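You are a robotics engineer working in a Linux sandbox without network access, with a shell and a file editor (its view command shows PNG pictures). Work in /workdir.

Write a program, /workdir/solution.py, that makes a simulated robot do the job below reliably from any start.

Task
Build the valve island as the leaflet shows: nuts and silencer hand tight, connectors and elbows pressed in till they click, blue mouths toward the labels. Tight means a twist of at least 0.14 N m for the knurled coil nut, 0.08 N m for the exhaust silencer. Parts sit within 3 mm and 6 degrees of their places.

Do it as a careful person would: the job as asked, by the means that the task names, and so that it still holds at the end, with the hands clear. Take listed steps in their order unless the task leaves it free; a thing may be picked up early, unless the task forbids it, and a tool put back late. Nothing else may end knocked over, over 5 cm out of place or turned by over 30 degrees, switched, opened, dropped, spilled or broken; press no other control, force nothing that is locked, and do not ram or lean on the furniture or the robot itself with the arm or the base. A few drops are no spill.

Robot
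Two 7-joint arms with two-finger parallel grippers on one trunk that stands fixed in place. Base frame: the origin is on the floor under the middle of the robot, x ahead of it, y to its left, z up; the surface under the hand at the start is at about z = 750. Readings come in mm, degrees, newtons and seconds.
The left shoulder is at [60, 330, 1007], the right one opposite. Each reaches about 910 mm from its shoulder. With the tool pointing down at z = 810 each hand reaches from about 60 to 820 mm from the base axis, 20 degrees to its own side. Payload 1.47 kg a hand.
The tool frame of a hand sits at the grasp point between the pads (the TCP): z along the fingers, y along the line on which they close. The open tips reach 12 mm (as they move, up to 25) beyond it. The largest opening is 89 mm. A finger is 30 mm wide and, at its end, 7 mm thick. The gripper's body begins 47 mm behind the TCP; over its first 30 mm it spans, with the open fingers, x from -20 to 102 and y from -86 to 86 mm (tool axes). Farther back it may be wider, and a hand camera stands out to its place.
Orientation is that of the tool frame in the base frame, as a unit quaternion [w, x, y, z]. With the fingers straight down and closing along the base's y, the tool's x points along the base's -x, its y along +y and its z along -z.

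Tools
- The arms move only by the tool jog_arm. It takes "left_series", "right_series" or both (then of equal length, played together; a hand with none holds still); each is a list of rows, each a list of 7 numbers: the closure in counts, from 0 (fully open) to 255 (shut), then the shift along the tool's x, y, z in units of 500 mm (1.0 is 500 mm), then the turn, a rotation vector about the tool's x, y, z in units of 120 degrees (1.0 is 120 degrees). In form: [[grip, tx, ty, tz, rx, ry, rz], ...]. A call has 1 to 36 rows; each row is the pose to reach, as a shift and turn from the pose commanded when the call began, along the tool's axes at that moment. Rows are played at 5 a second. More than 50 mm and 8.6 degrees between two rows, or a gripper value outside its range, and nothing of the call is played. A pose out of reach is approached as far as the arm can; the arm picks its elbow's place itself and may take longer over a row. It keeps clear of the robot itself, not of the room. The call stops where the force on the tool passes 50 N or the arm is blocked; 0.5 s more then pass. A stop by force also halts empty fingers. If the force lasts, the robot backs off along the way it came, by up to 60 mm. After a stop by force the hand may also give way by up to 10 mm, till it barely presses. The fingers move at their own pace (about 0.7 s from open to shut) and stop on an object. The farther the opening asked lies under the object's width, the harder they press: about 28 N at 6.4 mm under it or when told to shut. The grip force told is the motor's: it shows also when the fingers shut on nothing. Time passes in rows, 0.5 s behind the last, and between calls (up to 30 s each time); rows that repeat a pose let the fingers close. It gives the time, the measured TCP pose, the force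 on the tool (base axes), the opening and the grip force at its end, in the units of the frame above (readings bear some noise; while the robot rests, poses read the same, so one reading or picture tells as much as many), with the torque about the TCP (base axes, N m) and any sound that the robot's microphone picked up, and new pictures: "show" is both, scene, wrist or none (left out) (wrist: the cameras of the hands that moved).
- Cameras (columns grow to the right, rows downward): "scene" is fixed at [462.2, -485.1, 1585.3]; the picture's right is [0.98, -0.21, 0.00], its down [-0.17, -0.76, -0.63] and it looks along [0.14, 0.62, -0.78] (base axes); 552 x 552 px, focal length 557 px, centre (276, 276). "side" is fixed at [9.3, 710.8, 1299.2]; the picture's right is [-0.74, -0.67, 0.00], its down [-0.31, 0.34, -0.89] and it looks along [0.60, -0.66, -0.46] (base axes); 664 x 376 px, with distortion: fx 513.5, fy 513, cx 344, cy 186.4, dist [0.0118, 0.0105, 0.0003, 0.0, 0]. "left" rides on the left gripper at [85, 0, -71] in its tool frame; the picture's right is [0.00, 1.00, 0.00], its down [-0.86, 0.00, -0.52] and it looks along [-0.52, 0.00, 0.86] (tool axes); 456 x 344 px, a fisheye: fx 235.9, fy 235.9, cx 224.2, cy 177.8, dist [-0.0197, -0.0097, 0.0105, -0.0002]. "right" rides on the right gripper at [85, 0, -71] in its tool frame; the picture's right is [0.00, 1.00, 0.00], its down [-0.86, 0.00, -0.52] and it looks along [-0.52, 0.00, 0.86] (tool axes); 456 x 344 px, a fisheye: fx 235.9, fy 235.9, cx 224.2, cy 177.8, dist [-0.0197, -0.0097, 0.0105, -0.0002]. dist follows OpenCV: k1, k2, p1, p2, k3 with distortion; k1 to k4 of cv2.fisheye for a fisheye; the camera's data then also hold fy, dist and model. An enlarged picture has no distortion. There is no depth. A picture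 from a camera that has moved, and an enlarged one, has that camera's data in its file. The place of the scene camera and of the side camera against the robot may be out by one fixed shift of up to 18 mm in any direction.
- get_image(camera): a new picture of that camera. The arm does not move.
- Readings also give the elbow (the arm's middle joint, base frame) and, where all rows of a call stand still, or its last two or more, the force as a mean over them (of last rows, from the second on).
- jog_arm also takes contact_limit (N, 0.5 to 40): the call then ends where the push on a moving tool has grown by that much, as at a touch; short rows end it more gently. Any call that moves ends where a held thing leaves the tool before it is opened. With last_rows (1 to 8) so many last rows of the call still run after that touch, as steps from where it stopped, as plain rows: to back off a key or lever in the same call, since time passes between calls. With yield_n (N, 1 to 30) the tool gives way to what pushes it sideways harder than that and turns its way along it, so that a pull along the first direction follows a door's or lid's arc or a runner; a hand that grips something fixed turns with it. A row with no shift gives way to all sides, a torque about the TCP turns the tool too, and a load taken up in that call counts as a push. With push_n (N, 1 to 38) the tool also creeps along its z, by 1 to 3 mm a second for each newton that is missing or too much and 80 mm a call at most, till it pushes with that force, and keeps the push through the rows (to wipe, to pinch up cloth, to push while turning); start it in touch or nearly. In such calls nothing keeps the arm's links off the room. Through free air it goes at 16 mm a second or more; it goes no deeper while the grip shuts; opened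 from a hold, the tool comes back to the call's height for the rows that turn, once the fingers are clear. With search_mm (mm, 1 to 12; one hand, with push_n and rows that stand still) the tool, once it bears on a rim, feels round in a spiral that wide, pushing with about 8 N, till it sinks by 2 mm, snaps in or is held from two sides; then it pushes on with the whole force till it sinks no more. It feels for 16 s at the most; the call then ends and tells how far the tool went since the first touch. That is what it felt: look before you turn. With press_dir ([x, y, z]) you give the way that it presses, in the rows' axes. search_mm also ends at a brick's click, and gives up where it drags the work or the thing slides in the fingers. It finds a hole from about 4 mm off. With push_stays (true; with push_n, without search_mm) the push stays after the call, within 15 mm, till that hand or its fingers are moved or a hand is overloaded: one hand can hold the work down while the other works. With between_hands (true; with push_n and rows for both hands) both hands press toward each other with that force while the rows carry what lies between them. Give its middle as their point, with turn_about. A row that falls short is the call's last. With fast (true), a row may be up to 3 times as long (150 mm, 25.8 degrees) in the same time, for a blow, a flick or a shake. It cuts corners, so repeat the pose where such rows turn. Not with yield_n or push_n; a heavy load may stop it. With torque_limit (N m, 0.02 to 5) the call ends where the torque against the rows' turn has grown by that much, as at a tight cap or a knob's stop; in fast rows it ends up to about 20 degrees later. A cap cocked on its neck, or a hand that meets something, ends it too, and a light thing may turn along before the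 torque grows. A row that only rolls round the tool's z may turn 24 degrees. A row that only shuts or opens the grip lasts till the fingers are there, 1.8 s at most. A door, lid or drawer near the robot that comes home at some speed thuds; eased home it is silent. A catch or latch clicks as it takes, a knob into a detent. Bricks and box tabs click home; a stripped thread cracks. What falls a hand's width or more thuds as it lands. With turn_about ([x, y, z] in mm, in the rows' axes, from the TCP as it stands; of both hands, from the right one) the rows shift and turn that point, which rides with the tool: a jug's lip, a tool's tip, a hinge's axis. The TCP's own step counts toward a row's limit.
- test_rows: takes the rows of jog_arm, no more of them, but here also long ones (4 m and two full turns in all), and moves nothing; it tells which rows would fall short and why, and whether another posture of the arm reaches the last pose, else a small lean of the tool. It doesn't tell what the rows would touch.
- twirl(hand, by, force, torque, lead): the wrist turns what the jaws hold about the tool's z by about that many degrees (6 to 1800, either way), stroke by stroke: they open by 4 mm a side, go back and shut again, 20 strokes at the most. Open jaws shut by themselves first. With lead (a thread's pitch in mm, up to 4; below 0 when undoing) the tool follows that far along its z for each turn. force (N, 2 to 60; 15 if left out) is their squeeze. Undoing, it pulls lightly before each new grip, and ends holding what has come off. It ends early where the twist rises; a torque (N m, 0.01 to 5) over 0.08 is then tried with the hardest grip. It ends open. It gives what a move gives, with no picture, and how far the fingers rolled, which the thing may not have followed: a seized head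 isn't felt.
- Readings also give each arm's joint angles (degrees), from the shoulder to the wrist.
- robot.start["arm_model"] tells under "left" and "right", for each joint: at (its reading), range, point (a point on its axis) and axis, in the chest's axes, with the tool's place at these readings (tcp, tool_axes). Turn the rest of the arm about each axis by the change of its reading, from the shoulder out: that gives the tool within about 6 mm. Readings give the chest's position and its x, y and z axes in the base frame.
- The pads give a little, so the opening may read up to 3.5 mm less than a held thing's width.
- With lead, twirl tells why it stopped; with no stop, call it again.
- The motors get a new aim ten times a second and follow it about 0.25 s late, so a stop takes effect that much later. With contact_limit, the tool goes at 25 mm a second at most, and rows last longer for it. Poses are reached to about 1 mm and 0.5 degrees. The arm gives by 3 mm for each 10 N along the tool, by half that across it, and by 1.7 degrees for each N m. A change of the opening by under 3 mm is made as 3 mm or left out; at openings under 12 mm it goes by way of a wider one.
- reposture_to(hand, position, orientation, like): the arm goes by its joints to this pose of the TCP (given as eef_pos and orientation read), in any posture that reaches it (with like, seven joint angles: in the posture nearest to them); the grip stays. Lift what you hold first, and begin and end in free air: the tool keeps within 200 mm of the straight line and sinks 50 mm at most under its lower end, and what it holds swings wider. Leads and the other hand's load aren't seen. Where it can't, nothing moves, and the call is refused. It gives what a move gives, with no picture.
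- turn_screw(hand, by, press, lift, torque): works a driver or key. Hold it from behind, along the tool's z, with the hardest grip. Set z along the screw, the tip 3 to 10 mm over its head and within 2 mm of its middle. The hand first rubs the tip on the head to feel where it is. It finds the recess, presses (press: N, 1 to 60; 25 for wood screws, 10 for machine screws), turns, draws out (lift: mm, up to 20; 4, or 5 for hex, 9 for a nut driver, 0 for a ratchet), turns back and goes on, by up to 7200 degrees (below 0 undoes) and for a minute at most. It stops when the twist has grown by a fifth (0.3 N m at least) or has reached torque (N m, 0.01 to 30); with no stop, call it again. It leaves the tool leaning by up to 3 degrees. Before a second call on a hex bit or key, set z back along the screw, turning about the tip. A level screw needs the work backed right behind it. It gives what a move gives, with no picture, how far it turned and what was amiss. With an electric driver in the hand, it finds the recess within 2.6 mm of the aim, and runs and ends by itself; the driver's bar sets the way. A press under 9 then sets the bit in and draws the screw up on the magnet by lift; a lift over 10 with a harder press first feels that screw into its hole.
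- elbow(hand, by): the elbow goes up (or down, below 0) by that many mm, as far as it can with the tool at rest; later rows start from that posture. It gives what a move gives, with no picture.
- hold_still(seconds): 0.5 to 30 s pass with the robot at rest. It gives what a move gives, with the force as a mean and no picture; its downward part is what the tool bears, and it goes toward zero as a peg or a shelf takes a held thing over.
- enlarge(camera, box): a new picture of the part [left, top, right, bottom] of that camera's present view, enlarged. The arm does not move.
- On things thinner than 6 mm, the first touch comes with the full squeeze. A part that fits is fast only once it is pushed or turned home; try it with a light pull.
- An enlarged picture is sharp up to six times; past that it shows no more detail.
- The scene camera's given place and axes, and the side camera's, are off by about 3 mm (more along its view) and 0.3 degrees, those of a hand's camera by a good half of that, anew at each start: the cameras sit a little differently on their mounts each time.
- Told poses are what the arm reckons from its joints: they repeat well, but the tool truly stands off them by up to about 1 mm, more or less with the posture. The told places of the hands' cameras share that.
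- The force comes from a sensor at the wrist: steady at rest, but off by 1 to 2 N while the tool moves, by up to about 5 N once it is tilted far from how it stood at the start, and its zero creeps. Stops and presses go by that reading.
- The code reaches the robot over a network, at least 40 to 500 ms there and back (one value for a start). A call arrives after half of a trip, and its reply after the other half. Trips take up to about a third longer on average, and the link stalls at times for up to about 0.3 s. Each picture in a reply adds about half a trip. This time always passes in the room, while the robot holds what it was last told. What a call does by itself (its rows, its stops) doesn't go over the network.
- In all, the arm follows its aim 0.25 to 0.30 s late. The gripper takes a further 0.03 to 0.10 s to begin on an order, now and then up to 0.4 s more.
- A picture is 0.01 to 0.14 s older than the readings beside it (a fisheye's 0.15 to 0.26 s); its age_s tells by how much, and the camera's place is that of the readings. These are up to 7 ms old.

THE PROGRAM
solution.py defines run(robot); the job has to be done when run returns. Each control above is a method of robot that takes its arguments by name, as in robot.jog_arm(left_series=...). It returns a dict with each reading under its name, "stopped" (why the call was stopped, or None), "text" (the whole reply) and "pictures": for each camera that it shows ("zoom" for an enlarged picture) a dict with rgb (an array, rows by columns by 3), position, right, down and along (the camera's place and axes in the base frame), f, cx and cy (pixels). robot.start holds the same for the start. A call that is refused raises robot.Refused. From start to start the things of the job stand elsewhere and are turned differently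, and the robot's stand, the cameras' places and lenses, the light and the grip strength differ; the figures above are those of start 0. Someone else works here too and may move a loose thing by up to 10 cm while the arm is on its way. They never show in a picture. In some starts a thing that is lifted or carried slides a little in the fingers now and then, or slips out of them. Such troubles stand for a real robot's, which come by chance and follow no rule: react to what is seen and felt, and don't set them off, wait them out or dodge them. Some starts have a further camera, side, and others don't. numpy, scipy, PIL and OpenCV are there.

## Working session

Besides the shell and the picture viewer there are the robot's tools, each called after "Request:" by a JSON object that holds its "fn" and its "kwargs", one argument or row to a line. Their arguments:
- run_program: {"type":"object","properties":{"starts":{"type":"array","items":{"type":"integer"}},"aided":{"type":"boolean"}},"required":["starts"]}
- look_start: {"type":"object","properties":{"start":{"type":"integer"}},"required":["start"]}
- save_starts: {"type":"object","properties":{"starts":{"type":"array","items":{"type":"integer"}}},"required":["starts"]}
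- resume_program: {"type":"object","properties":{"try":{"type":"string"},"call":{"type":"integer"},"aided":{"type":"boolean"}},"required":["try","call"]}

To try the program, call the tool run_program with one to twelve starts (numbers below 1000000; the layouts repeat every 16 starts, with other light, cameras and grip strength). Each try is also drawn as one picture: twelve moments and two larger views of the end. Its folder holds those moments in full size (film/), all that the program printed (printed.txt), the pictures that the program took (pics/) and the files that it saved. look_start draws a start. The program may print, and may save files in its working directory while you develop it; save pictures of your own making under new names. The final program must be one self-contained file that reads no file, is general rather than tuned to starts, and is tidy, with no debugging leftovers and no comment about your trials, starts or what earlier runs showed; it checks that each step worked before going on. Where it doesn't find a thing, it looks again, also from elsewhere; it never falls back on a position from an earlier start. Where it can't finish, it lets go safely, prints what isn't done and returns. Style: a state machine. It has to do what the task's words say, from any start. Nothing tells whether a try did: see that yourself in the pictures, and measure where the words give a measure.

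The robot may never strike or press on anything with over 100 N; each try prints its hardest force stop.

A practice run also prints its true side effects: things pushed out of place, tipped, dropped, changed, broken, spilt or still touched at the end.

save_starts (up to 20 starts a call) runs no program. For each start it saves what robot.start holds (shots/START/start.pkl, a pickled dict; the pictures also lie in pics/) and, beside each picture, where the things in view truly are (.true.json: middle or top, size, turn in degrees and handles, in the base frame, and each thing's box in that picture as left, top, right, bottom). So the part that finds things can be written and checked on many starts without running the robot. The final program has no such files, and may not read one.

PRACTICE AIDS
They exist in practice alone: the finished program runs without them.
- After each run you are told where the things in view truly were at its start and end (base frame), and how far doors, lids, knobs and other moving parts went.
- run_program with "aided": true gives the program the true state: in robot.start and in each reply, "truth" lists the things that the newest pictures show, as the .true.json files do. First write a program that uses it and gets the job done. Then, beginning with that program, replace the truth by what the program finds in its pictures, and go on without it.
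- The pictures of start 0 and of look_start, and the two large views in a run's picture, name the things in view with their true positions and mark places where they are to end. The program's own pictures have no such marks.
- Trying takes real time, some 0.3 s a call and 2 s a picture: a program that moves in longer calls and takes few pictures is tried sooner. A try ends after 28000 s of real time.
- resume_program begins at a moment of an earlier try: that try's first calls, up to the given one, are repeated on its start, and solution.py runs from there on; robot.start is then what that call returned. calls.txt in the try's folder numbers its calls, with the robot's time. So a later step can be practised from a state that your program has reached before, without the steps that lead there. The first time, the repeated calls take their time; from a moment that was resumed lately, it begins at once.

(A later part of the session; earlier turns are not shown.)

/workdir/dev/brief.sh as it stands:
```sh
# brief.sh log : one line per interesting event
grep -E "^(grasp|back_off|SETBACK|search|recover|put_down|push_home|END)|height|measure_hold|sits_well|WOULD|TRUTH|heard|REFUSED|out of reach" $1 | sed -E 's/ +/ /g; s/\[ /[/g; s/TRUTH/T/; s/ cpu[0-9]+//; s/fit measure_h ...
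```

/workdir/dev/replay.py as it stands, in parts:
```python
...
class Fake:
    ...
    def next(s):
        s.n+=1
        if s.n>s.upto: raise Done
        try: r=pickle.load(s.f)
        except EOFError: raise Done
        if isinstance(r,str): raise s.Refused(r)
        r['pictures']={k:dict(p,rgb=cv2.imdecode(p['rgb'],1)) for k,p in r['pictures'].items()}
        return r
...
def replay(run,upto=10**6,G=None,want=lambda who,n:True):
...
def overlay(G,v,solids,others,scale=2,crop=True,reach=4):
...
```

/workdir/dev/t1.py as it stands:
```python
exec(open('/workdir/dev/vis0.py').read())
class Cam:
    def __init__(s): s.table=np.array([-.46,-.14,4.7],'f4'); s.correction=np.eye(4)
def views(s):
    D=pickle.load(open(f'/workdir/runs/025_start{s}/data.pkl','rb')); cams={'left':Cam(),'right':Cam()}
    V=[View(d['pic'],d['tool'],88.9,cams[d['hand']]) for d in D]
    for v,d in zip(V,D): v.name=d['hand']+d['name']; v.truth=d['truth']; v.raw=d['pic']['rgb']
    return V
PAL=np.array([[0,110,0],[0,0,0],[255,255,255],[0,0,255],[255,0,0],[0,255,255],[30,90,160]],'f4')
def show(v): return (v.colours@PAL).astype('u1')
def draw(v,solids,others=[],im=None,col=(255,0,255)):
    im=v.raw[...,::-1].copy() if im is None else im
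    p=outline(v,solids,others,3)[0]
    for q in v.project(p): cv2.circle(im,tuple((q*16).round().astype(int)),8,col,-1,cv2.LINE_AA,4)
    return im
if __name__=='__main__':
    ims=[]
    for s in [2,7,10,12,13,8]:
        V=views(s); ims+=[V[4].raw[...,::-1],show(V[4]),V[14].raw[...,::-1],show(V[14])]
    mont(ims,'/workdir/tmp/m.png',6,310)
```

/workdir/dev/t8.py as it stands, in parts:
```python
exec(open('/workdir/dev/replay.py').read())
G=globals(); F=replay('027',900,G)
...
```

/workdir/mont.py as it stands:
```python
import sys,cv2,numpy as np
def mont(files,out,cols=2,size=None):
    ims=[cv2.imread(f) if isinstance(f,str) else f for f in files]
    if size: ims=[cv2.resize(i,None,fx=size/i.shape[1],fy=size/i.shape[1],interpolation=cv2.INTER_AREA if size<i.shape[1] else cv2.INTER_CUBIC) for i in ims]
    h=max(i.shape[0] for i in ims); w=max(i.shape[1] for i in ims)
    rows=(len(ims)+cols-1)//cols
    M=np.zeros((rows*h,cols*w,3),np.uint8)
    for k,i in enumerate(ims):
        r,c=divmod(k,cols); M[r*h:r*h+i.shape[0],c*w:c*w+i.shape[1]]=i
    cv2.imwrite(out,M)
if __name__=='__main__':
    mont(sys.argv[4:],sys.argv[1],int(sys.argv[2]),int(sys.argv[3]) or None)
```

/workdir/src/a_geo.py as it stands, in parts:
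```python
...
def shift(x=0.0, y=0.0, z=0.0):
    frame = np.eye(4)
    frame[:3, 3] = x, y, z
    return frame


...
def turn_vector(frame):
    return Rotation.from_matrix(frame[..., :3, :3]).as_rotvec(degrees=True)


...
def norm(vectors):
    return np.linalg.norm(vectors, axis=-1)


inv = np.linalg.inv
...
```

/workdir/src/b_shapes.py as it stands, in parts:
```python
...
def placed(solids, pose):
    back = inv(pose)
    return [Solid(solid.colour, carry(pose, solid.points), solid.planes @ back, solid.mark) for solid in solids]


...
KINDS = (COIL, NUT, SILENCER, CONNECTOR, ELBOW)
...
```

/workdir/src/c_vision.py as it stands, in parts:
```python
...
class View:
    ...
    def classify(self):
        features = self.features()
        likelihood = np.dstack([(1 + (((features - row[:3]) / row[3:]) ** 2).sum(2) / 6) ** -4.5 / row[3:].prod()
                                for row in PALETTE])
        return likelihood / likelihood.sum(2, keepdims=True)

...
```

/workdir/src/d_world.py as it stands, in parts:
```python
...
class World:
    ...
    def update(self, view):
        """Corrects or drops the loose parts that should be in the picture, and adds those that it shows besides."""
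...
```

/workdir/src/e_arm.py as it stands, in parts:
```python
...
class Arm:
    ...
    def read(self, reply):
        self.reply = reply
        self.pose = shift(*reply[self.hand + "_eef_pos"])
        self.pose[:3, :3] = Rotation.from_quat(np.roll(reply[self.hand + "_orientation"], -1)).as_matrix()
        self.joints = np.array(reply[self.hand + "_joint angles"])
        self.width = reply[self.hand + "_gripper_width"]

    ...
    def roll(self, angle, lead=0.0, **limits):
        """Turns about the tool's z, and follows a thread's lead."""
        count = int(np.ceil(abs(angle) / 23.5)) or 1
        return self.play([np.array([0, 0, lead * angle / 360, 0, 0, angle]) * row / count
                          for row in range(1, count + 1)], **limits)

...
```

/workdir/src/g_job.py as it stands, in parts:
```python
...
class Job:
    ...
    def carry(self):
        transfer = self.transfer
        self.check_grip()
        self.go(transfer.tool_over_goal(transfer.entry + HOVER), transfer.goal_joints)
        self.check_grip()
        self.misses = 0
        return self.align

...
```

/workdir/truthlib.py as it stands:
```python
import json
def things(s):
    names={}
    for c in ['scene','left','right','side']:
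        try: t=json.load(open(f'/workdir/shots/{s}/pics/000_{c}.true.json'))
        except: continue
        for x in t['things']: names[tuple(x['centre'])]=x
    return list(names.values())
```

```bash
cd /workdir; ls runs | tail -8; ls runs/029_start6; sh dev/brief.sh runs/029_start6/log.txt | cut -c1-200 | head -150
```

```text
025_start5
025_start7
025_start8
025_start9
026_start6
027_start6
028_start6
029_start6
calls.txt
film
film.png
log.txt
pics
printed.txt
replies.pkl
solution.py
grasp t74 left coil [708.4 232.8 765. ] up[0. 0. 1.] -> seat [563.9 161.5 781.9] pen0 T [707.0, 233.0, 765.0] yaw 31.0 tilt 0 z [750.0, 780.0] vs [708.4 232.8 765. ]
 hold #52 0.69 moved [0.7 -0.7 0. ] [0. -0. -0.1]
 T [579.0, 162.0, 855.0] yaw -90.0 tilt 0 z [840.0, 870.0] vs [580. 162.2 855.4] goal [563.1 161.8 781.8] -90.6
 height 0.3
 sits #57 0.69 moved [-0.3 0. -0.9] [-0. 0.2 -0.4]
 T [577.0, 162.0, 797.0] yaw -91.0 tilt 0 z [782.0, 812.0] vs [578.1 161.6 796.8]
grasp t101 left coil [497.9 321.4 765. ] up[0. 0. 1.] -> seat [562.4 116.7 782. ] pen0 T [497.0, 321.0, 765.0] yaw -67.0 tilt 0 z [750.0, 780.0] vs [497.9 321.4 765. ]
 hold #68 0.69 moved [-0.6 -0.8 0. ] [-0. 0. -0.]
 T [576.0, 117.0, 855.0] yaw -90.0 tilt 0 z [840.0, 870.0] vs [576.2 117.2 854.3] goal [563. 116.5 781.8] -90.7
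 height 0.1
 sits #74 0.71 moved [-0.3 0.2 -0.8] [-0.1 0.2 0.1]
 T [577.0, 117.0, 797.0] yaw -90.0 tilt 0 z [782.0, 812.0] vs [577.9 116.3 796.8]
grasp t132 left coil [399.4 377.1 765. ] up[0. 0. 1.] -> seat [562.4 71.4 781.5] pen0 T [398.0, 377.0, 765.0] yaw 133.0 tilt 0 z [750.0, 780.0] vs [399.4 377.1 765. ]
 hold #87 0.74 moved [0.6 -0.6 0. ] [0. 0. 0.1]
 T [577.0, 72.0, 854.0] yaw -90.0 tilt 0 z [839.0, 869.0] vs [577.6 71.8 854.2] goal [562.3 71.5 781.3] -90.7
 height 0.7
 sits #93 0.67 moved [-0.3 -0.1 -0.6] [0. 0.2 -0.4]
 T [577.0, 71.0, 797.0] yaw -91.0 tilt 0 z [782.0, 812.0] vs [577.3 71.3 796.3]
grasp t164 left coil [655.7 416.5 765. ] up[0. 0. 1.] -> seat [562.6 26.7 781.6] pen0 T [654.0, 416.0, 765.0] yaw -92.0 tilt 0 z [750.0, 780.0] vs [655.7 416.5 765. ]
 hold #104 0.71 moved [-0.5 -0.6 0. ] [0. 0. 0.1]
 T [577.0, 27.0, 855.0] yaw -91.0 tilt 0 z [840.0, 870.0] vs [577.3 26.9 855. ] goal [562.4 26.5 781.2] -90.6
 height 0.9
 sits #110 0.69 moved [-0.5 0.4 -0.3] [-0.1 0.2 -0.6]
 T [577.0, 27.0, 797.0] yaw -91.0 tilt 0 z [782.0, 812.0] vs [577.4 26.4 796.2]
grasp t193 left nut [396.5 8.4 756.5] up[0. 0. 1.] -> seat [564.5 161.5 811.3] pen0 T [396.0, 8.0, 756.0] yaw 139.0 tilt 0 z [750.0, 763.0] vs [396.5 8.4 756.5]
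 hold #121 0.70 moved [-0.3 -0. 0. ] [-0. 0. -0.]
 T [564.0, 162.0, 847.0] yaw -136.0 tilt 1 z [840.0, 854.0] vs [564.5 161.6 847.1] goal [562.9 161.3 811.9] 29.2
 height 6.0
 sits #169 0.90 moved [-0.5 -2.2 -3.7] [0.2 -0.4 0. ]
 WOULD FAIL INSPECTION
 T [563.0, 162.0, 818.0] yaw -155.0 tilt 0 z [812.0, 825.0] vs [562.9 161.3 818.4]
grasp t296 left nut [398.4 180. 756.5] up[0. 0. 1.] -> seat [562.5 116.7 811.9] pen0 T [399.0, 180.0, 756.0] yaw -107.0 tilt 0 z [750.0, 763.0] vs [398.4 180. 756.5]
 hold #180 0.73 moved [-0.4 -0.1 0. ] [0. 0. -0.]
 T [563.0, 117.0, 846.0] yaw -82.0 tilt 2 z [839.0, 853.0] vs [562.8 116.5 845.9] goal [562.7 115.8 811.5] 29.4
 height 6.2
 sits #228 0.84 moved [-1.4 -0.8 -2.7] [0.6 -0.3 -0. ]
 WOULD FAIL INSPECTION
 T [562.0, 117.0, 818.0] yaw -103.0 tilt 0 z [812.0, 825.0] vs [562.7 115.8 818. ]
grasp t400 left nut [648.8 353.6 756.5] up[0. 0. 1.] -> seat [562.2 71.6 811.7] pen0 T [647.0, 355.0, 756.0] yaw 106.0 tilt 0 z [750.0, 763.0] vs [648.8 353.6 756.5]
 hold #238 0.74 moved [1.9 -0.2 0. ] [-0. -0. -0.]
 T [562.0, 72.0, 846.0] yaw 112.0 tilt 1 z [840.0, 853.0] vs [561.9 72.8 846.7] goal [562.3 71.2 811.3] 9.4
 height 8.8
 sits #291 0.88 moved [-0.9 -1.8 -3.4] [0.3 -0.3 0. ]
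 WOULD FAIL INSPECTION
 T [562.0, 71.0, 818.0] yaw -44.0 tilt 0 z [812.0, 825.0] vs [562.3 71.2 817.8]
grasp t511 left nut [546.4 381.3 756.5] up[0. 0. 1.] -> seat [562. 26.3 811.7] pen0 T [546.0, 381.0, 756.0] yaw -36.0 tilt 0 z [750.0, 763.0] vs [546.4 381.3 756.5]
 hold #301 0.76 moved [-0.5 -1.4 -0. ] [0. 0. -0.]
 T [561.0, 25.0, 846.0] yaw -46.0 tilt 0 z [840.0, 853.0] vs [560.6 25. 846.2] goal [560.5 23.7 811.2] 9.5
 height 6.8
 sits #349 0.91 moved [-0.5 -2. -3.6] [0.5 -0.3 0. ]
 WOULD FAIL INSPECTION
 T [562.0, 26.0, 818.0] yaw -52.0 tilt 0 z [812.0, 825.0] vs [560.5 23.7 817.7]
grasp t620 left silencer [755.7 149.3 758.1] up[1. 0. 0.] -> hole [679.2 -159.8 764.7] pen0 
 hold #361 0.65 moved [0.6 -0.4 -0. ] [-0. 0. 0.]
 height 0.3
grasp t648 right silencer [679.1 -161.9 784.2] up[0. 0. 1.] -> seat [555.6 -20.3 774.2] pen0 
 hold #378 0.65 moved [1. -1. 0.] [0. -0. 0.]
 height 3.6
 sits #416 0.81 moved [-0.1 0.1 1.3] [0.1 -0. -0. ]
grasp t734 left connector [407.4 81.8 761. ] up[1. 0. 0.] -> table [480. 280. 750.] pen0 T [405.0, 82.0, 761.0] yaw 114.0 tilt 90 z [750.0, 772.0] vs [407.4 81.8 761. ]
 hold #428 0.44 moved [0. -0.2 0. ] [-0. 0. 0.]
 T [479.0, 280.0, 786.0] yaw 60.0 tilt 0 z [772.0, 800.0] vs [479.8 279.6 783.9] goal [480. 280. 750.] 60.0
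 height -0.5
grasp t761 left connector [480.9 281.4 763.5] up[0. 0. 1.] -> seat [592.8 159.6 794.2] pen0 T [479.0, 281.0, 763.0] yaw 60.0 tilt 0 z [750.0, 777.0] vs [480.9 281.4 763.5]
 hold #444 0.41 moved [1. -0.4 0. ] [-0. -0. 0.]
 T [592.0, 161.0, 837.0] yaw 90.0 tilt 0 z [823.0, 850.0] vs [593.6 160.5 836.8] goal [593.5 160.7 794.1] -92.6
 height 5.6
 #448 jog l t782 [597.3 160. 824.5] F[0.4, 0.6, 1.3] M0.0 w22.0/27.8 {'contact_limit': 28.0} stopped in row 21 (left hand): CONTACT now lies on the row's line, as heard: snap
 height -0.3
 sits #452 0.83 moved [0.2 -0.3 -0.2] [0.1 0.1 -2.3]
 T [593.0, 161.0, 807.0] yaw 88.0 tilt 0 z [794.0, 821.0] vs [593.5 160.7 807.6]
grasp t796 right connector [735. 28.9 761. ] up[1. 0. 0.] -> table [420. 80. 750.] pen0 T [732.0, 27.0, 761.0] yaw -96.0 tilt 90 z [750.0, 772.0] vs [735. 28.9 761. ]
 hold #466 0.56 moved [-0.2 -1. -0. ] [0. -0. -0.]
 T [420.0, 80.0, 785.0] yaw 120.0 tilt 0 z [772.0, 799.0] vs [420.8 80.6 783.1] goal [420. 80. 750.] 120.0
 height -0.4
grasp t824 right connector [418.9 80.8 763.5] up[0. 0. 1.] -> seat [593.4 116.3 793.7] pen0 T [419.0, 80.0, 763.0] yaw 120.0 tilt 0 z [750.0, 777.0] vs [418.9 80.8 763.5]
 hold #484 0.47 moved [-0.2 -0.8 0. ] [0. -0. 0.1]
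 T [593.0, 116.0, 836.0] yaw 89.0 tilt 0 z [823.0, 850.0] vs [593. 117.1 836. ] goal [592.7 117.4 794.6] -89.9
 height 5.1
 #488 jog r t849 [596.4 116. 825.3] F[-10.7, -8.4, 23.6] M0.02 w22.0/28.2 {'contact_limit': 28.0} heard: snap
 height -0.5
 sits #492 0.83 moved [0.1 0.2 -0.1] [0. 0.1 0.3]
 T [593.0, 116.0, 807.0] yaw 90.0 tilt 0 z [794.0, 821.0] vs [592.7 117.4 808.1]
grasp t859 right connector [737.9 -261.3 761. ] up[1. 0. 0.] -> table [520. -120. 750.] pen0 T [737.0, -258.0, 761.0] yaw 137.0 tilt 90 z [750.0, 772.0] vs [737.9 -261.3 761. ]
 hold #504 0.59 moved [-1.5 -1.2 0. ] [-0. -0. -0.1]
 T [520.0, -120.0, 786.0] yaw -30.0 tilt 0 z [773.0, 800.0] vs [520.1 -121.5 782.2] goal [520. -120. 750.] -30.0
 height -1.3
grasp t897 right connector [522.8 -120.6 763.5] up[0. 0. 1.] -> seat [593.2 71.9 793.6] pen0 T [523.0, -121.0, 763.0] yaw -29.0 tilt 0 z [750.0, 777.0] vs [522.8 -120.6 763.5]
 hold #531 0.49 moved [-0.3 -0.7 0. ] [0. -0. 0.]
 T [592.0, 71.0, 835.0] yaw -90.0 tilt 0 z [822.0, 849.0] vs [592.4 72. 835.2] goal [592.3 71. 793.3] -92.7
 height 7.0
 #535 jog r t921 [596.5 70.6 824. ] F[-0.2, -0.2, 1.0] M0.02 w22.0/27.9 {'contact_limit': 28.0} stopped in row 25 (right hand): CONTACT now lies on the row's line, as heard: snap
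 height -0.8
 sits #539 0.83 moved [-0.1 -0.2 0.2] [0. 0.8 -2.4]
 T [593.0, 71.0, 808.0] yaw -93.0 tilt 3 z [794.0, 822.0] vs [592.3 71. 806.8]
grasp t929 right connector [747.1 -84.8 761. ] up[1. 0. 0.] -> table [566.8 -271.7 761. ] pen96 T [745.0, -82.0, 761.0] yaw 171.0 tilt 90 z [750.0, 772.0] vs [747.1 -84.8 761. ]
 hold #549 0.63 moved [-2.3 -0.6 -0. ] [0. 0. -0.]
 T [559.0, -258.0, 781.0] yaw 31.0 tilt 90 z [770.0, 792.0] vs [559.4 -257.5 780.6] goal [566.8 -271.7 761. ] -60.0
 height -0.5
grasp t953 right connector [559.8 -261.5 761. ] up[1. 0. 0.] -> table [560. -260. 750.] pen0 T [560.0, -260.0, 761.0] yaw 120.0 tilt 90 z [750.0, 772.0] vs [559.8 -261.5 761. ]
 hold #567 0.47 moved [-1.5 -0.8 0. ] [0. -0. -0.1]
 T [560.0, -260.0, 784.0] yaw -60.0 tilt 0 z [770.0, 797.0] vs [559.5 -261.1 782.1] goal [560. -260. 750.] -60.0
 height -1.7
grasp t980 right connector [560. -258.1 763.5] up[0. 0. 1.] -> seat [592.7 27. 793.4] pen0 T [560.0, -258.0, 763.0] yaw -60.0 tilt 0 z [750.0, 777.0] vs [560. -258.1 763.5]
 hold #584 0.52 moved [0.1 -0.7 -0. ] [0. 0. 0.]
 T [592.0, 27.0, 836.0] yaw -90.0 tilt 0 z [822.0, 849.0] vs [592.6 27. 835.4] goal [592.5 26.5 793.6] -90.2
 height 6.2
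 #588 jog r t1002 [595.8 26.1 825. ] F[-0.4, 0.4, 1.0] M0.02 w22.0/27.7 {'contact_limit': 28.0} stopped in row 25 (right hand): CONTACT now lies on the row's line, as heard: snap
 height 0.4
 sits #592 0.90 moved [-0. -0.1 0.2] [0.1 0.1 -0. ]
 T [592.0, 26.0, 808.0] yaw -90.0 tilt 0 z [794.0, 821.0] vs [592.5 26.5 807.1]
grasp t1010 right elbow [609.6 -149.4 757. ] up[1. 0. 0.] -> hole [680.3 -118.7 764.9] pen0 T [607.0, -147.0, 757.0] yaw -162.0 tilt 90 z [750.0, 764.0] vs [609.6 -149.4 757. ]
 hold #604 0.80 moved [-2.2 -0.6 0. ] [0. 0. 0.1]
 T [681.0, -111.0, 809.0] yaw 165.0 tilt 1 z [788.0, 829.0] vs [680.8 -109.8 810.4] goal [680. -117.6 764.8] 165.0
 height 6.4
back_off t1029 
 hold #609 0.82 moved [-0.9 -0.3 -0. ] [0. -0. -0.2]
 T [683.0, -111.0, 811.0] yaw 165.0 tilt 1 z [791.0, 831.0] vs [682.4 -109.9 811.7] goal [680.1 -117.8 764.7] 165.0
 height 5.8
back_off t1034 
 hold #613 0.83 moved [0.7 0.2 0. ] [-0. -0. 0.1]
 T [683.0, -111.0, 811.0] yaw 165.0 tilt 1 z [791.0, 832.0] vs [682.2 -110.7 812.4] goal [680. -117.9 764.6] 165.0
 height 7.5
back_off t1040 
 hold #618 0.81 moved [-0.3 -0.1 0. ] [-0. -0. -0.2]
 T [684.0, -111.0, 811.0] yaw 165.0 tilt 2 z [791.0, 831.0] vs [683.7 -110.8 811.7] goal [679.8 -117.2 764.7] 165.0
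 height -0.1
grasp t1056 right elbow [681.2 -111.9 776. ] up[0. 0. 1.] -> seat [529.8 161.9 768.6] pen0 T [682.0, -111.0, 776.0] yaw 165.0 tilt 0 z [756.0, 796.0] vs [681.2 -111.9 776. ]
 hold #636 0.95 moved [-0.3 -1.7 0. ] [-0. 0. 0.3]
 T [521.0, 162.0, 825.0] yaw -90.0 tilt 1 z [804.0, 845.0] vs [522.4 159.5 824.7] goal [531.1 159.5 769.1] -90.0
 height 1.4
 #639 jog r t1081 [528.6 162. 814.7] F[-9.8, -12.1, 27.5] M-0.06 w14.0/28.1 {'contact_limit': 28.0} heard: snap
 height -1.4
 sits #643 0.89 moved [-0.8 0. 2.8] [-0.1 -0.6 -0.1]
 WOULD FAIL INSPECTION
 T [523.0, 162.0, 789.0] yaw -90.0 tilt 0 z [769.0, 809.0] vs [523.5 159.5 789.1]
grasp t1090 right elbow [496.1 -179.1 757. ] up[1. 0. 0.] -> hole [679.8 -117.2 764.7] pen60 T [495.0, -176.0, 757.0] yaw -135.0 tilt 90 z [750.0, 764.0] vs [496.1 -179.1 757. ]
 hold #656 0.71 moved [0.3 -1.8 -0. ] [0. -0. -0.]
 T [684.0, -112.0, 808.0] yaw 137.0 tilt 1 z [788.0, 828.0] vs [683.3 -112.8 811.3] goal [678.4 -118.8 766. ] 135.2
 height 0.1
grasp t1114 right elbow [684.3 -112.4 776. ] up[0. 0. 1.] -> seat [531.2 115.2 769.4] pen0 T [685.0, -112.0, 776.0] yaw 141.0 tilt 0 z [756.0, 796.0] vs [684.3 -112.4 776. ]
 hold #672 0.94 moved [-1.1 -1.7 -0. ] [-0. 0. 0.1]
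 T [523.0, 115.0, 825.0] yaw -90.0 tilt 1 z [805.0, 845.0] vs [524.2 113.2 825. ] goal [531.3 114.9 768.9] -90.3
 height 1.0
 #676 jog r t1140 [529.1 116.7 814. ] F[-8.5, -9.9, 28.2] M-0.04 w14.0/28.1 {'contact_limit': 28.0} heard: snap
 height -1.8
 sits #680 0.88 moved [-1. -0.1 3.2] [-0.1 -0.7 0.3]
 WOULD FAIL INSPECTION
 T [523.0, 117.0, 789.0] yaw -90.0 tilt 0 z [769.0, 809.0] vs [523.7 114.9 788.9]
grasp t1150 right elbow [436.7 -249.7 757. ] up[1. 0. 0.] -> hole [678.3 -76.8 766. ] pen0 T [438.0, -249.0, 757.0] yaw -2.0 tilt 90 z [750.0, 764.0] vs [436.7 -249.7 757. ]
```

View /workdir/start0/pics/000_scene.png

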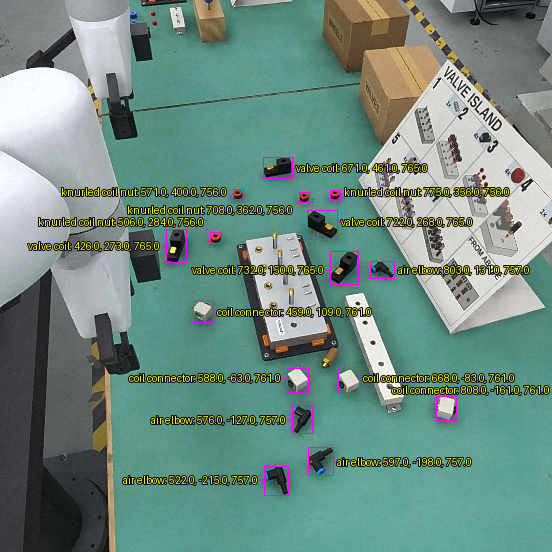

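```bash
cd /workdir; cat > dev/t9.py <<'E'
exec(open('/workdir/dev/replay.py').read())
G=globals(); F=replay('029',2000,G)
def strip(f):
    d=dict(f); d['views']=[dict(v.__dict__,camera=dict(v.camera.__dict__),gripper=[s.__dict__ for s in v.gripper],colours=None,rgb=v.rgb.astype(np.float16)) for v in f['views']]
    d['solids']=[s.__dict__ for s in f['solids']]; d['others']=[s.__dict__ for s in f['others']]
    d['kind']=next((k.name for k in KINDS if k.solids is f['solids']),None)
    return d
pickle.dump([strip(f) for f in F],open('tmp/f029.pkl','wb'))
for a in JOB.arms: print(a.hand,a.camera.correction[:3,3],turn_vector(a.camera.correction)*10)
print([(f['who'],f['n']) for f in F])
E
time python3 dev/t9.py | cut -c1-1500; ls -la tmp/f029.pkl; grep -A14 "^calibrate" runs/029_start6/log.txt | cut -c1-170; cat dev/t5.py
```

```text
The valve island is built.
left [-0.6 -0.   0.1] [ 0.7 -0.3 -0.3]
right [ 2.7 -3.7 -0.5] [-0.3  2.4 -0.1]
[('calibrate', 30), ('calibrate', 37), ('<genexpr>', 40), ('<genexpr>', 40), ('measure_hold', 52), ('measure_seat', 52), ('measure_seat', 57), ('sits_well', 57), ('measure_hold', 68), ('measure_seat', 68), ('measure_seat', 74), ('sits_well', 74), ('measure_hold', 87), ('measure_seat', 87), ('measure_seat', 93), ('sits_well', 93), ('measure_hold', 104), ('measure_seat', 104), ('measure_seat', 110), ('sits_well', 110), ('measure_hold', 121), ('measure_seat', 121), ('measure_seat', 169), ('sits_well', 169), ('measure_hold', 180), ('measure_seat', 180), ('measure_seat', 228), ('sits_well', 228), ('measure_hold', 238), ('measure_seat', 238), ('measure_seat', 291), ('sits_well', 291), ('measure_hold', 301), ('measure_seat', 301), ('measure_seat', 349), ('sits_well', 349), ('measure_hold', 361), ('align', 361), ('measure_hold', 378), ('measure_seat',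 378), ('measure_seat', 416), ('sits_well', 416), ('measure_hold', 428), ('measure_hold', 444), ('measure_seat', 444), ('measure_seat', 444), ('measure_seat', 452), ('measure_seat', 452), ('sits_well', 452), ('measure_hold', 466), ('measure_hold', 484), ('measure_seat', 484), ('measure_seat', 484), ('measure_seat', 492), ('measure_seat', 492), ('sits_well', 492), ('measure_hold', 504), ('measure_hold', 531), ('measure_seat', 531), ('measure_seat', 531), ('measure_seat', 539), ('measure_seat', 539), ('sits_well', 539), ('measure_hold', 549), ('measure_hold', 567), ('measure_hold', 584), ('measure_seat', 584), ('measure_seat', 584), ('meas
-rw-r--r-- 1 agent agent 155725427 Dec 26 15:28 tmp/f029.pkl
calibrate t23 cpu13  
    #25 rep r t37 [536.7  95.7 972.4] F[0.0, 0.4, 0.3] M0.0 w88.9/0.1 J[42, 35, 0, 68, 0, 77, 82]  
    #27 rep r t40 [535.9  51.1 972.2] F[-0.4, 0.1, 0.4] M0.0 w88.9/0.1 J[39, 28, 0, 79, 0, 73, -1]  
    #29 rep r t42 [580.2  42.7 971.3] F[-0.5, 0.4, 0.1] M0.0 w88.9/0.1 J[36, 36, 0, 67, 0, 78, -84]  
    fit calibrate #30 support 0.80 moved [-0.9  0.6 -0.1] [0.  0.  0.7]
    #31 rep r t46 [ 303.9 -444.3 1018.1] F[-0.1, 0.1, -0.2] M0.0 w88.9/0.1 J[-24, -42, -1, 144, 0, 78, -84]  
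    #32 rep l t49 [556.   39.2 971.5] F[-0.3, -0.3, -0.3] M-0.01 w88.9/0.0 J[29, 20, 2, 90, 0, 70, 111]  
    #34 rep l t52 [528.7  85.9 972. ] F[0.2, -0.1, -0.2] M0.0 w88.9/0.1 J[25, 11, 3, 103, -1, 66, 8]  
    #36 rep l t56 [579.3 103.8 972.3] F[0.2, 0.0, -0.4] M-0.01 w88.9/0.1 J[22, 18, 2, 92, 0, 69, -96]  
    fit calibrate #37 support 0.87 moved [ 1.1 -0.3 -0. ] [ 0.   0.  -0.6]
    #38 rep l t60 [ 304.9  444.1 1017.9] F[0.2, 0.1, -0.2] M0.0 w88.9/0.1 J[-25, -42, 0, 144, 0, 78, -96]  
    #39 rep r t63 [645.7 -89.4 921.9] F[0.1, 0.1, 0.1] M-0.01 w88.9/0.1 J[21, 35, 2, 76, -1, 69, 3]  
    fit <genexpr> #40 support 0.90 moved [0.8 1.9 0.1] [0.  0.  0.5]
    fit <genexpr> #40 support 0.98 moved [0.8 1.9 0. ] [0.  0.  0.5]
    [563.9 161.5 781.9] [678.9   7.7 772. ] [('connector', [408, 83, 761]), ('nut', [400, 181, 756]), ('nut', [396, 10, 756]), ('coil', [400, 378, 765]), ('connector', [7
exec(open('/workdir/dev/t1.py').read().split("if __name__")[0])
from truthlib import things
yw=lambda T:np.degrees(np.arctan2(T[1,0],T[0,0])).round(2)
for s in map(int,sys.argv[1:]):
    V=views(s); M0,S0,L=pickle.load(open(f'/workdir/tmp/w{s}.pkl','rb'))
    for h in('left','right'):
        W=[v for v in V if v.name.startswith(h+'m')]; t0=time.time()
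        M,sup=fit(MANIFOLD+FIXTURE,M0,W,[],(3,3,0.5,0,0,1),M0@shift(88),(5,3,2,1.5,1,1),(1.5,1.5,1.5,.2,.2,.2))
        c=W[0].camera.correction
        out=[]
        for S in (S0,S0@shift(168)@turn(180*Z)):
            S,su=fit(STRIP,S,W,placed(MANIFOLD+FIXTURE,M),(3,3,0.5,0,0,2),S@shift(84),(5,3,2,1.5,1)); out+=[S[:3,3].round(1),yw(S),round(su,2)]
        print(s,h,len(W),M[:3,3].round(1),yw(M),round(sup,2),c[:3,3].round(1),turn_vector(c).round(2),'%.1fs'%(time.time()-t0),*out)
real	1m8.240s
user	1m39.196s
sys	0m1.340s
```

```bash
cd /workdir; cat > dev/lf.py <<'E'
"""loads cached fits with the present sources"""
import sys,pickle,glob
sys.path.insert(0,'/workdir')
exec(open('/workdir/dev/replay.py').read())
for _f in sorted(glob.glob('/workdir/src/*.py')): exec(compile(open(_f).read(),_f,'exec'))
np.set_printoptions(precision=2,suppress=True,linewidth=200)
def _obj(C,d):
    o=C.__new__(C); o.__dict__.update(d); return o
def load(name,want=lambda f:True):
    out=[]
    for d in pickle.load(open(f'/workdir/tmp/f{name}.pkl','rb')):
        if not want(d): continue
        vs=[]
        for v in d['views']:
            v=_obj(View,v); v.camera=_obj(Camera,v.camera); v.gripper=[_obj(Solid,s) for s in v.gripper]; v.rgb=v.rgb.astype(np.float32); v.colours=v.classify(); vs.append(v)
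        d['views']=vs; d['others']=[_obj(Solid,s) for s in d['others']]; d['solids']=[_obj(Solid,s) for s in d['solids']]
        d['K']=next((k for k in KINDS if k.name==d['kind']),None); out.append(d)
    return out
G=globals()
E
cat > dev/t10.py <<'E'
exec(open('/workdir/dev/lf.py').read())
F=load('029',lambda f:f['n'] in(238,301))
ims=[]
for f in F: ims.append(overlay(G,f['views'][0],placed(f['solids'],f['out'][0]),f['others'],2,False))
mont(ims,'tmp/m.png',2,800)
E
python3 dev/t10.py; grep -A8 "^carry t51" runs/029_start6/log.txt | cut -c1-200
```

```text
carry t518 cpu28  
    #299 jog l t519 [547.  381.2 857.6] F[0.2, 0.0, -0.3] M0.0 w20.3/28.0 J[-5, 12, -1, 122, 0, 46, 103]  
    #300 rep l t521 [561.9  25.6 866.7] F[0.6, 1.1, -0.6] M0.01 w20.3/27.8 J[32, 28, -1, 96, 0, 56, 131]  
align t521 cpu28  
    fit measure_hold #301 support 0.76 moved [-0.5 -1.4 -0. ] [ 0.  0. -0.]
    fit measure_seat #301 support 0.76 moved [-1.5 -2.6 -0.4] [ 0.   0.  -0.1]
    TRUTH [561.0, 25.0, 846.0] yaw -46.0 tilt 0 z [840.0, 853.0] vs [560.6  25.  846.2] goal [560.5  23.7 811.2] 9.5
lower t521 cpu30  
    #302 jog l t524 [562.3  24.3 850.4] F[0.0, 0.2, -0.5] M0.01 w20.3/27.6 J[32, 29, -1, 97, 0, 54, 131]  
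```

View /workdir/tmp/m.png

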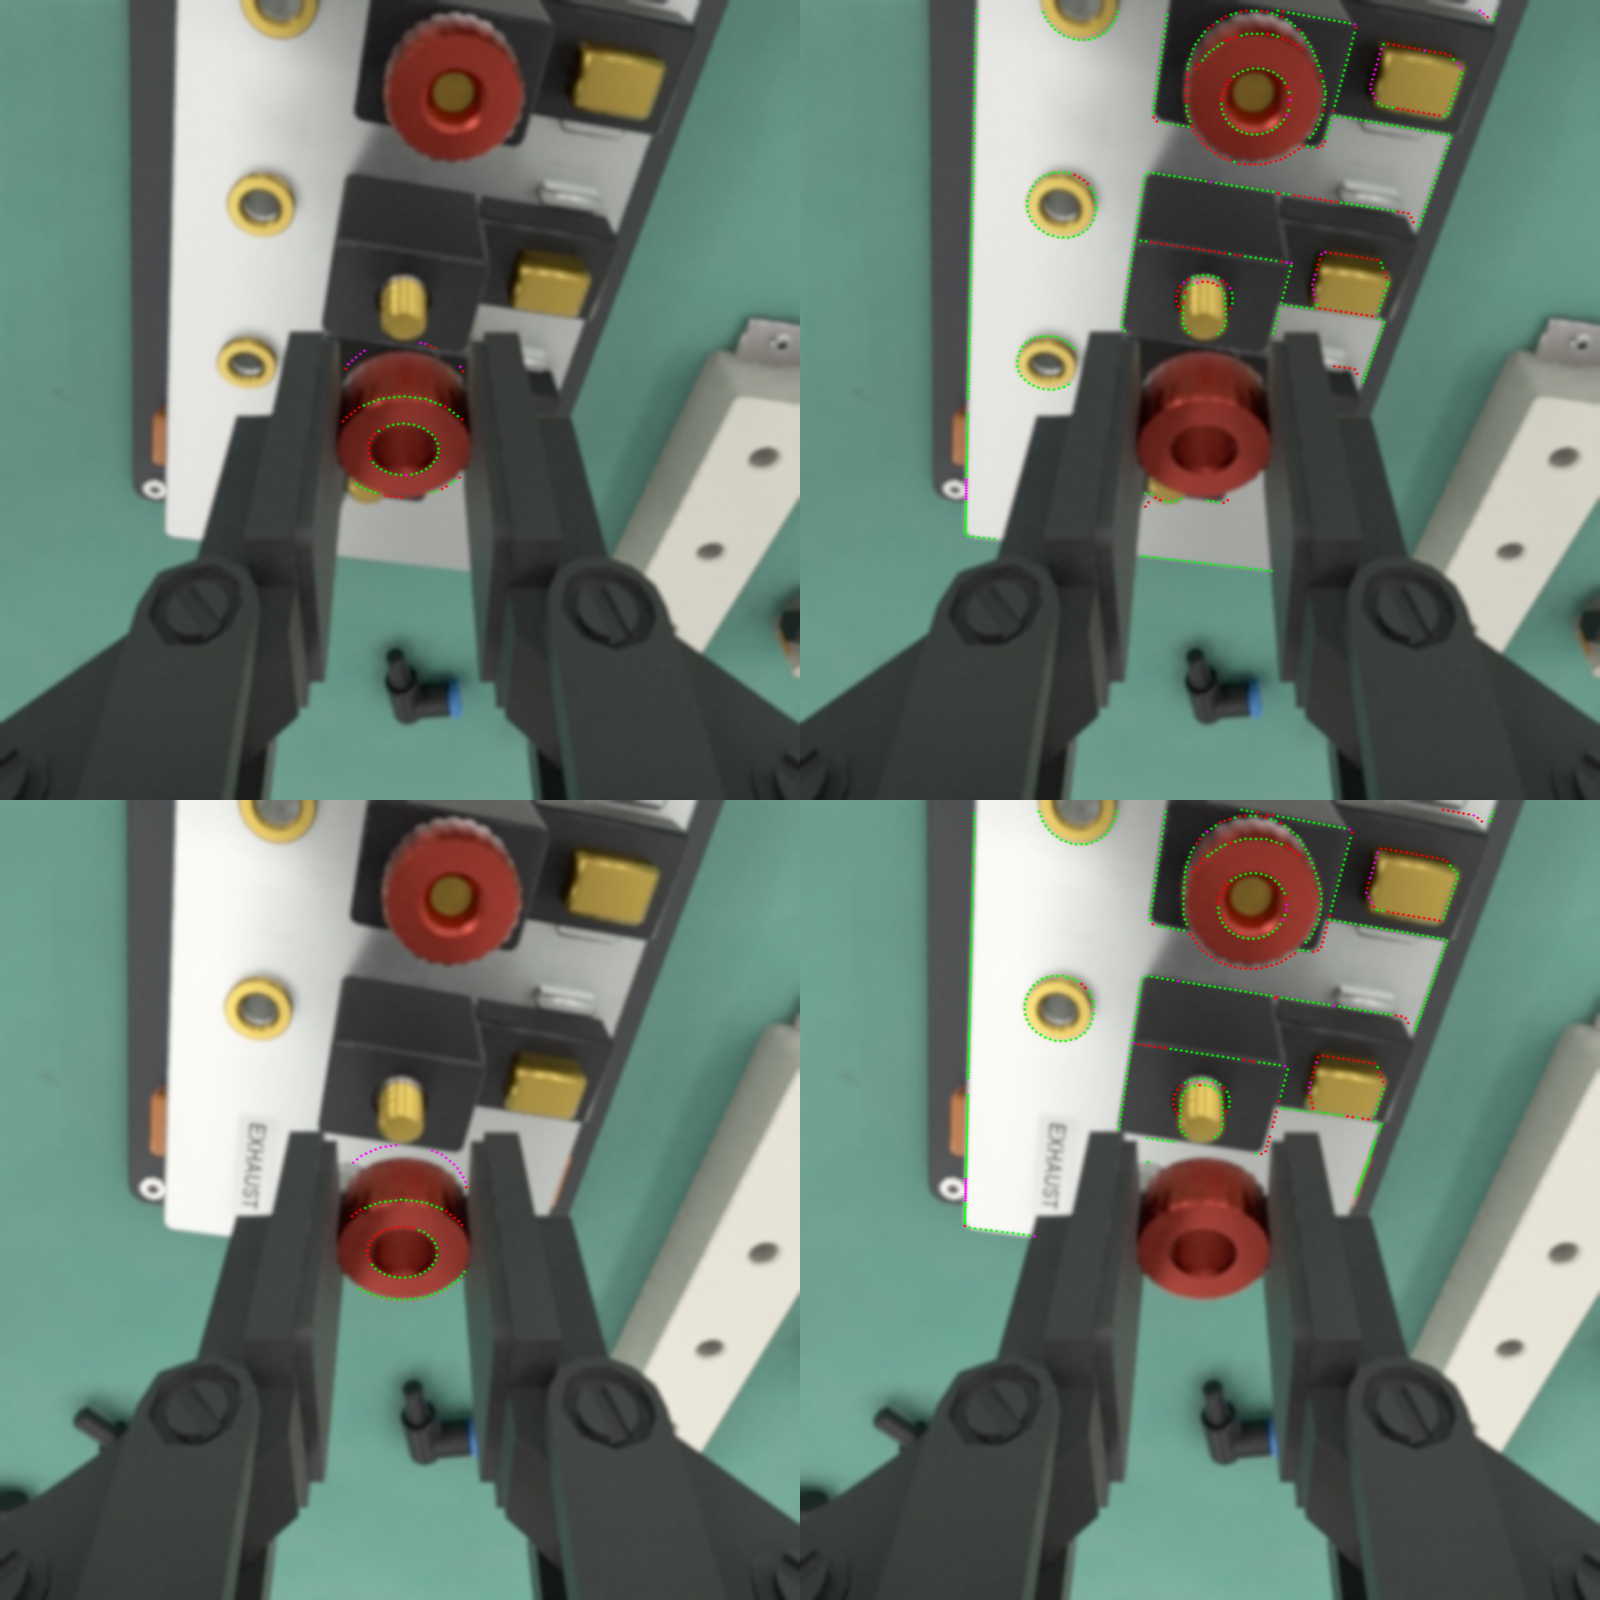

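```bash
cd /workdir; cat > dev/t10.py <<'E'
exec(open('/workdir/dev/lf.py').read())
f=open('runs/029_start6/replies.pkl','rb'); n=-1; prev=None
while True:
    try: r=pickle.load(f)
    except EOFError: break
    n+=1
    if isinstance(r,dict) and 'zoom' in r['pictures'] and n>40 and n<500:
        p=r['pictures']['zoom']
        h=min(('left','right'),key=lambda h:norm(np.array(prev[h+'_eef_pos'])-p['position']))
        T=shift(*prev[h+'_eef_pos']); T[:3,:3]=Rotation.from_quat(np.roll(prev[h+'_orientation'],-1)).as_matrix()
        print(n,h,carry(inv(T),p['position']),p.get('age_s'),[k for k in r if 'eef' in k or k=='time'], 'rep' if 'ows' not in prev['text'] else 'jog')
        if n==301: print(r['text'],r.keys(),p.keys()); print(prev['text'])
    elif isinstance(r,dict): prev=r
E
python3 dev/t10.py | cut -c1-400
```

```text
45 left [ 85.15   0.3  -70.91] 0.202 [] rep
52 left [ 84.84  -0.64 -70.43] 0.194 [] rep
57 left [ 85.18  -0.21 -70.66] 0.197 [] rep
60 left [ 85.51  -0.56 -70.17] 0.187 [] rep
68 left [ 85.24  -0.48 -70.63] 0.213 [] rep
74 left [ 85.14  -0.14 -70.23] 0.185 [] rep
78 left [ 84.58   0.02 -70.7 ] 0.186 [] rep
87 left [ 85.01  -0.19 -70.7 ] 0.212 [] rep
93 left [ 85.25  -0.09 -70.33] 0.192 [] rep
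96 left [ 85.47  -0.53 -70.55] 0.186 [] rep
104 left [ 85.    -0.32 -70.3 ] 0.195 [] rep
110 left [ 85.4   -0.57 -70.4 ] 0.197 [] rep
113 left [ 85.45  -0.47 -70.37] 0.198 [] rep
121 left [ 85.37   0.37 -70.49] 0.213 [] rep
169 left [ 85.52  -0.15 -70.49] 0.196 [] rep
172 left [ 85.8   -0.36 -70.58] 0.194 [] rep
180 left [ 85.16   0.3  -70.45] 0.206 [] rep
228 left [ 85.39  -0.2  -70.44] 0.192 [] rep
231 left [ 84.78   1.02 -70.62] 0.186 [] rep
238 left [ 85.51   0.42 -70.03] 0.202 [] rep
291 left [ 85.57  -0.04 -70.5 ] 0.2 [] rep
294 left [ 85.42   0.37 -70.64] 0.19 [] rep
301 left [ 84.3   -0.58 -70.49] 0.206 [] rep
1.89 times; it has an f, cx and cy of its own dict_keys(['stopped', 'text', '1.89 times; it has an f, cx and cy of its own', 'truth', 'pictures']) dict_keys(['position', 'right', 'down', 'along', 'f', 'cx', 'cy', 'age_s', 'rgb'])
time: 520.9
left_eef_pos: [561.9, 25.6, 866.7]
left_orientation: [0.0, 0.645, 0.764, 0.001]
left_force: [0.6, 1.1, -0.6]
left_wrist_torque: [-0.17, 0.1, 0.01]
left_gripper_width: 20.3
left_gripper_force: 27.8
left_joint angles: [31.8, 28.0, -0.7, 96.1, 0.2, 55.9, 130.7]
left_elbow: [215.9, 233.0, 1240.9]
right_eef_pos: [304.3, -444.1, 1018.1]
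right_orientation: [0.001, 0.971, -0.24, 0.0]
right_force: [-0.2, 0.0, -0.1]
right_wrist_torque: [-0.01, -0.03, -0.02]
right_gripper_width: 88.9
right_gripper_force: 0.0
right_joint angles: [-24.9, -42.1, -0.1, 144.0, -0.1, 78.1, 2.9]
right_elbow: [-82.9, -263.9, 1260.2]
chest position: [-0.0, 0.1, 1007.2]
chest axes: [[1.0, -0.0002, -0.0001], [0.0002, 1.0, 0.0], [0.0001, 0.0, 1.0]]
349 left [ 85.25  -0.03 -70.43] 0.189 [] rep
353 left [ 84.4    0.16 -70.21] 0.194 [] rep
361 left [ 84.77   0.   -70.7 ] 0.186 [] rep
370 right [ 84.45   0.49 -69.79] 0.203 [] rep
378 right [ 85.54  -0.09 -69.73] 0.182 [] rep
416 right [ 84.76   0.09 -69.8 ] 0.188 [] rep
420 left [ 85.13   0.57 -70.23] 0.192 [] rep
428 left [ 84.72   0.09 -70.88] 0.201 [] rep
437 left [ 84.83  -0.9  -70.52] 0.184 [] rep
444 left [ 85.08  -0.3  -70.76] 0.212 [] rep
452 left [ 85.1   -0.37 -70.29] 0.198 [] rep
457 right [ 85.9   -0.3  -70.36] 0.201 [] rep
466 right [ 84.59   0.01 -69.94] 0.213 [] rep
475 right [ 85.25   0.19 -69.98] 0.199 [] rep
484 right [ 84.97   0.48 -70.27] 0.212 [] rep
492 right [ 85.24   0.53 -69.33] 0.208 [] rep
496 right [ 84.19   0.37 -69.7 ] 0.183 [] rep
```

```bash
cd /workdir; cat > dev/t10.py <<'E'
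exec(open('/workdir/dev/lf.py').read())
ns=list(map(int,sys.argv[2:])); who=sys.argv[1]
F=load('029',lambda f:f['n'] in ns and f['who']==who)
ims=[]
for f in F:
    v=f['views'][0]; pose=f['out'][0] if who=='measure_hold' else f['pose']
    ims.append(overlay(G,v,placed(f['K'].solids,pose),f['others'],5))
mont(ims,'tmp/m.png',3,520)
E
python3 dev/t10.py sits_well 57 169 416 452 539 643; cp tmp/m.png tmp/m1.png;  python3 dev/t10.py measure_hold 52 121 378 444 636 604 
```

```text
(no output)
```

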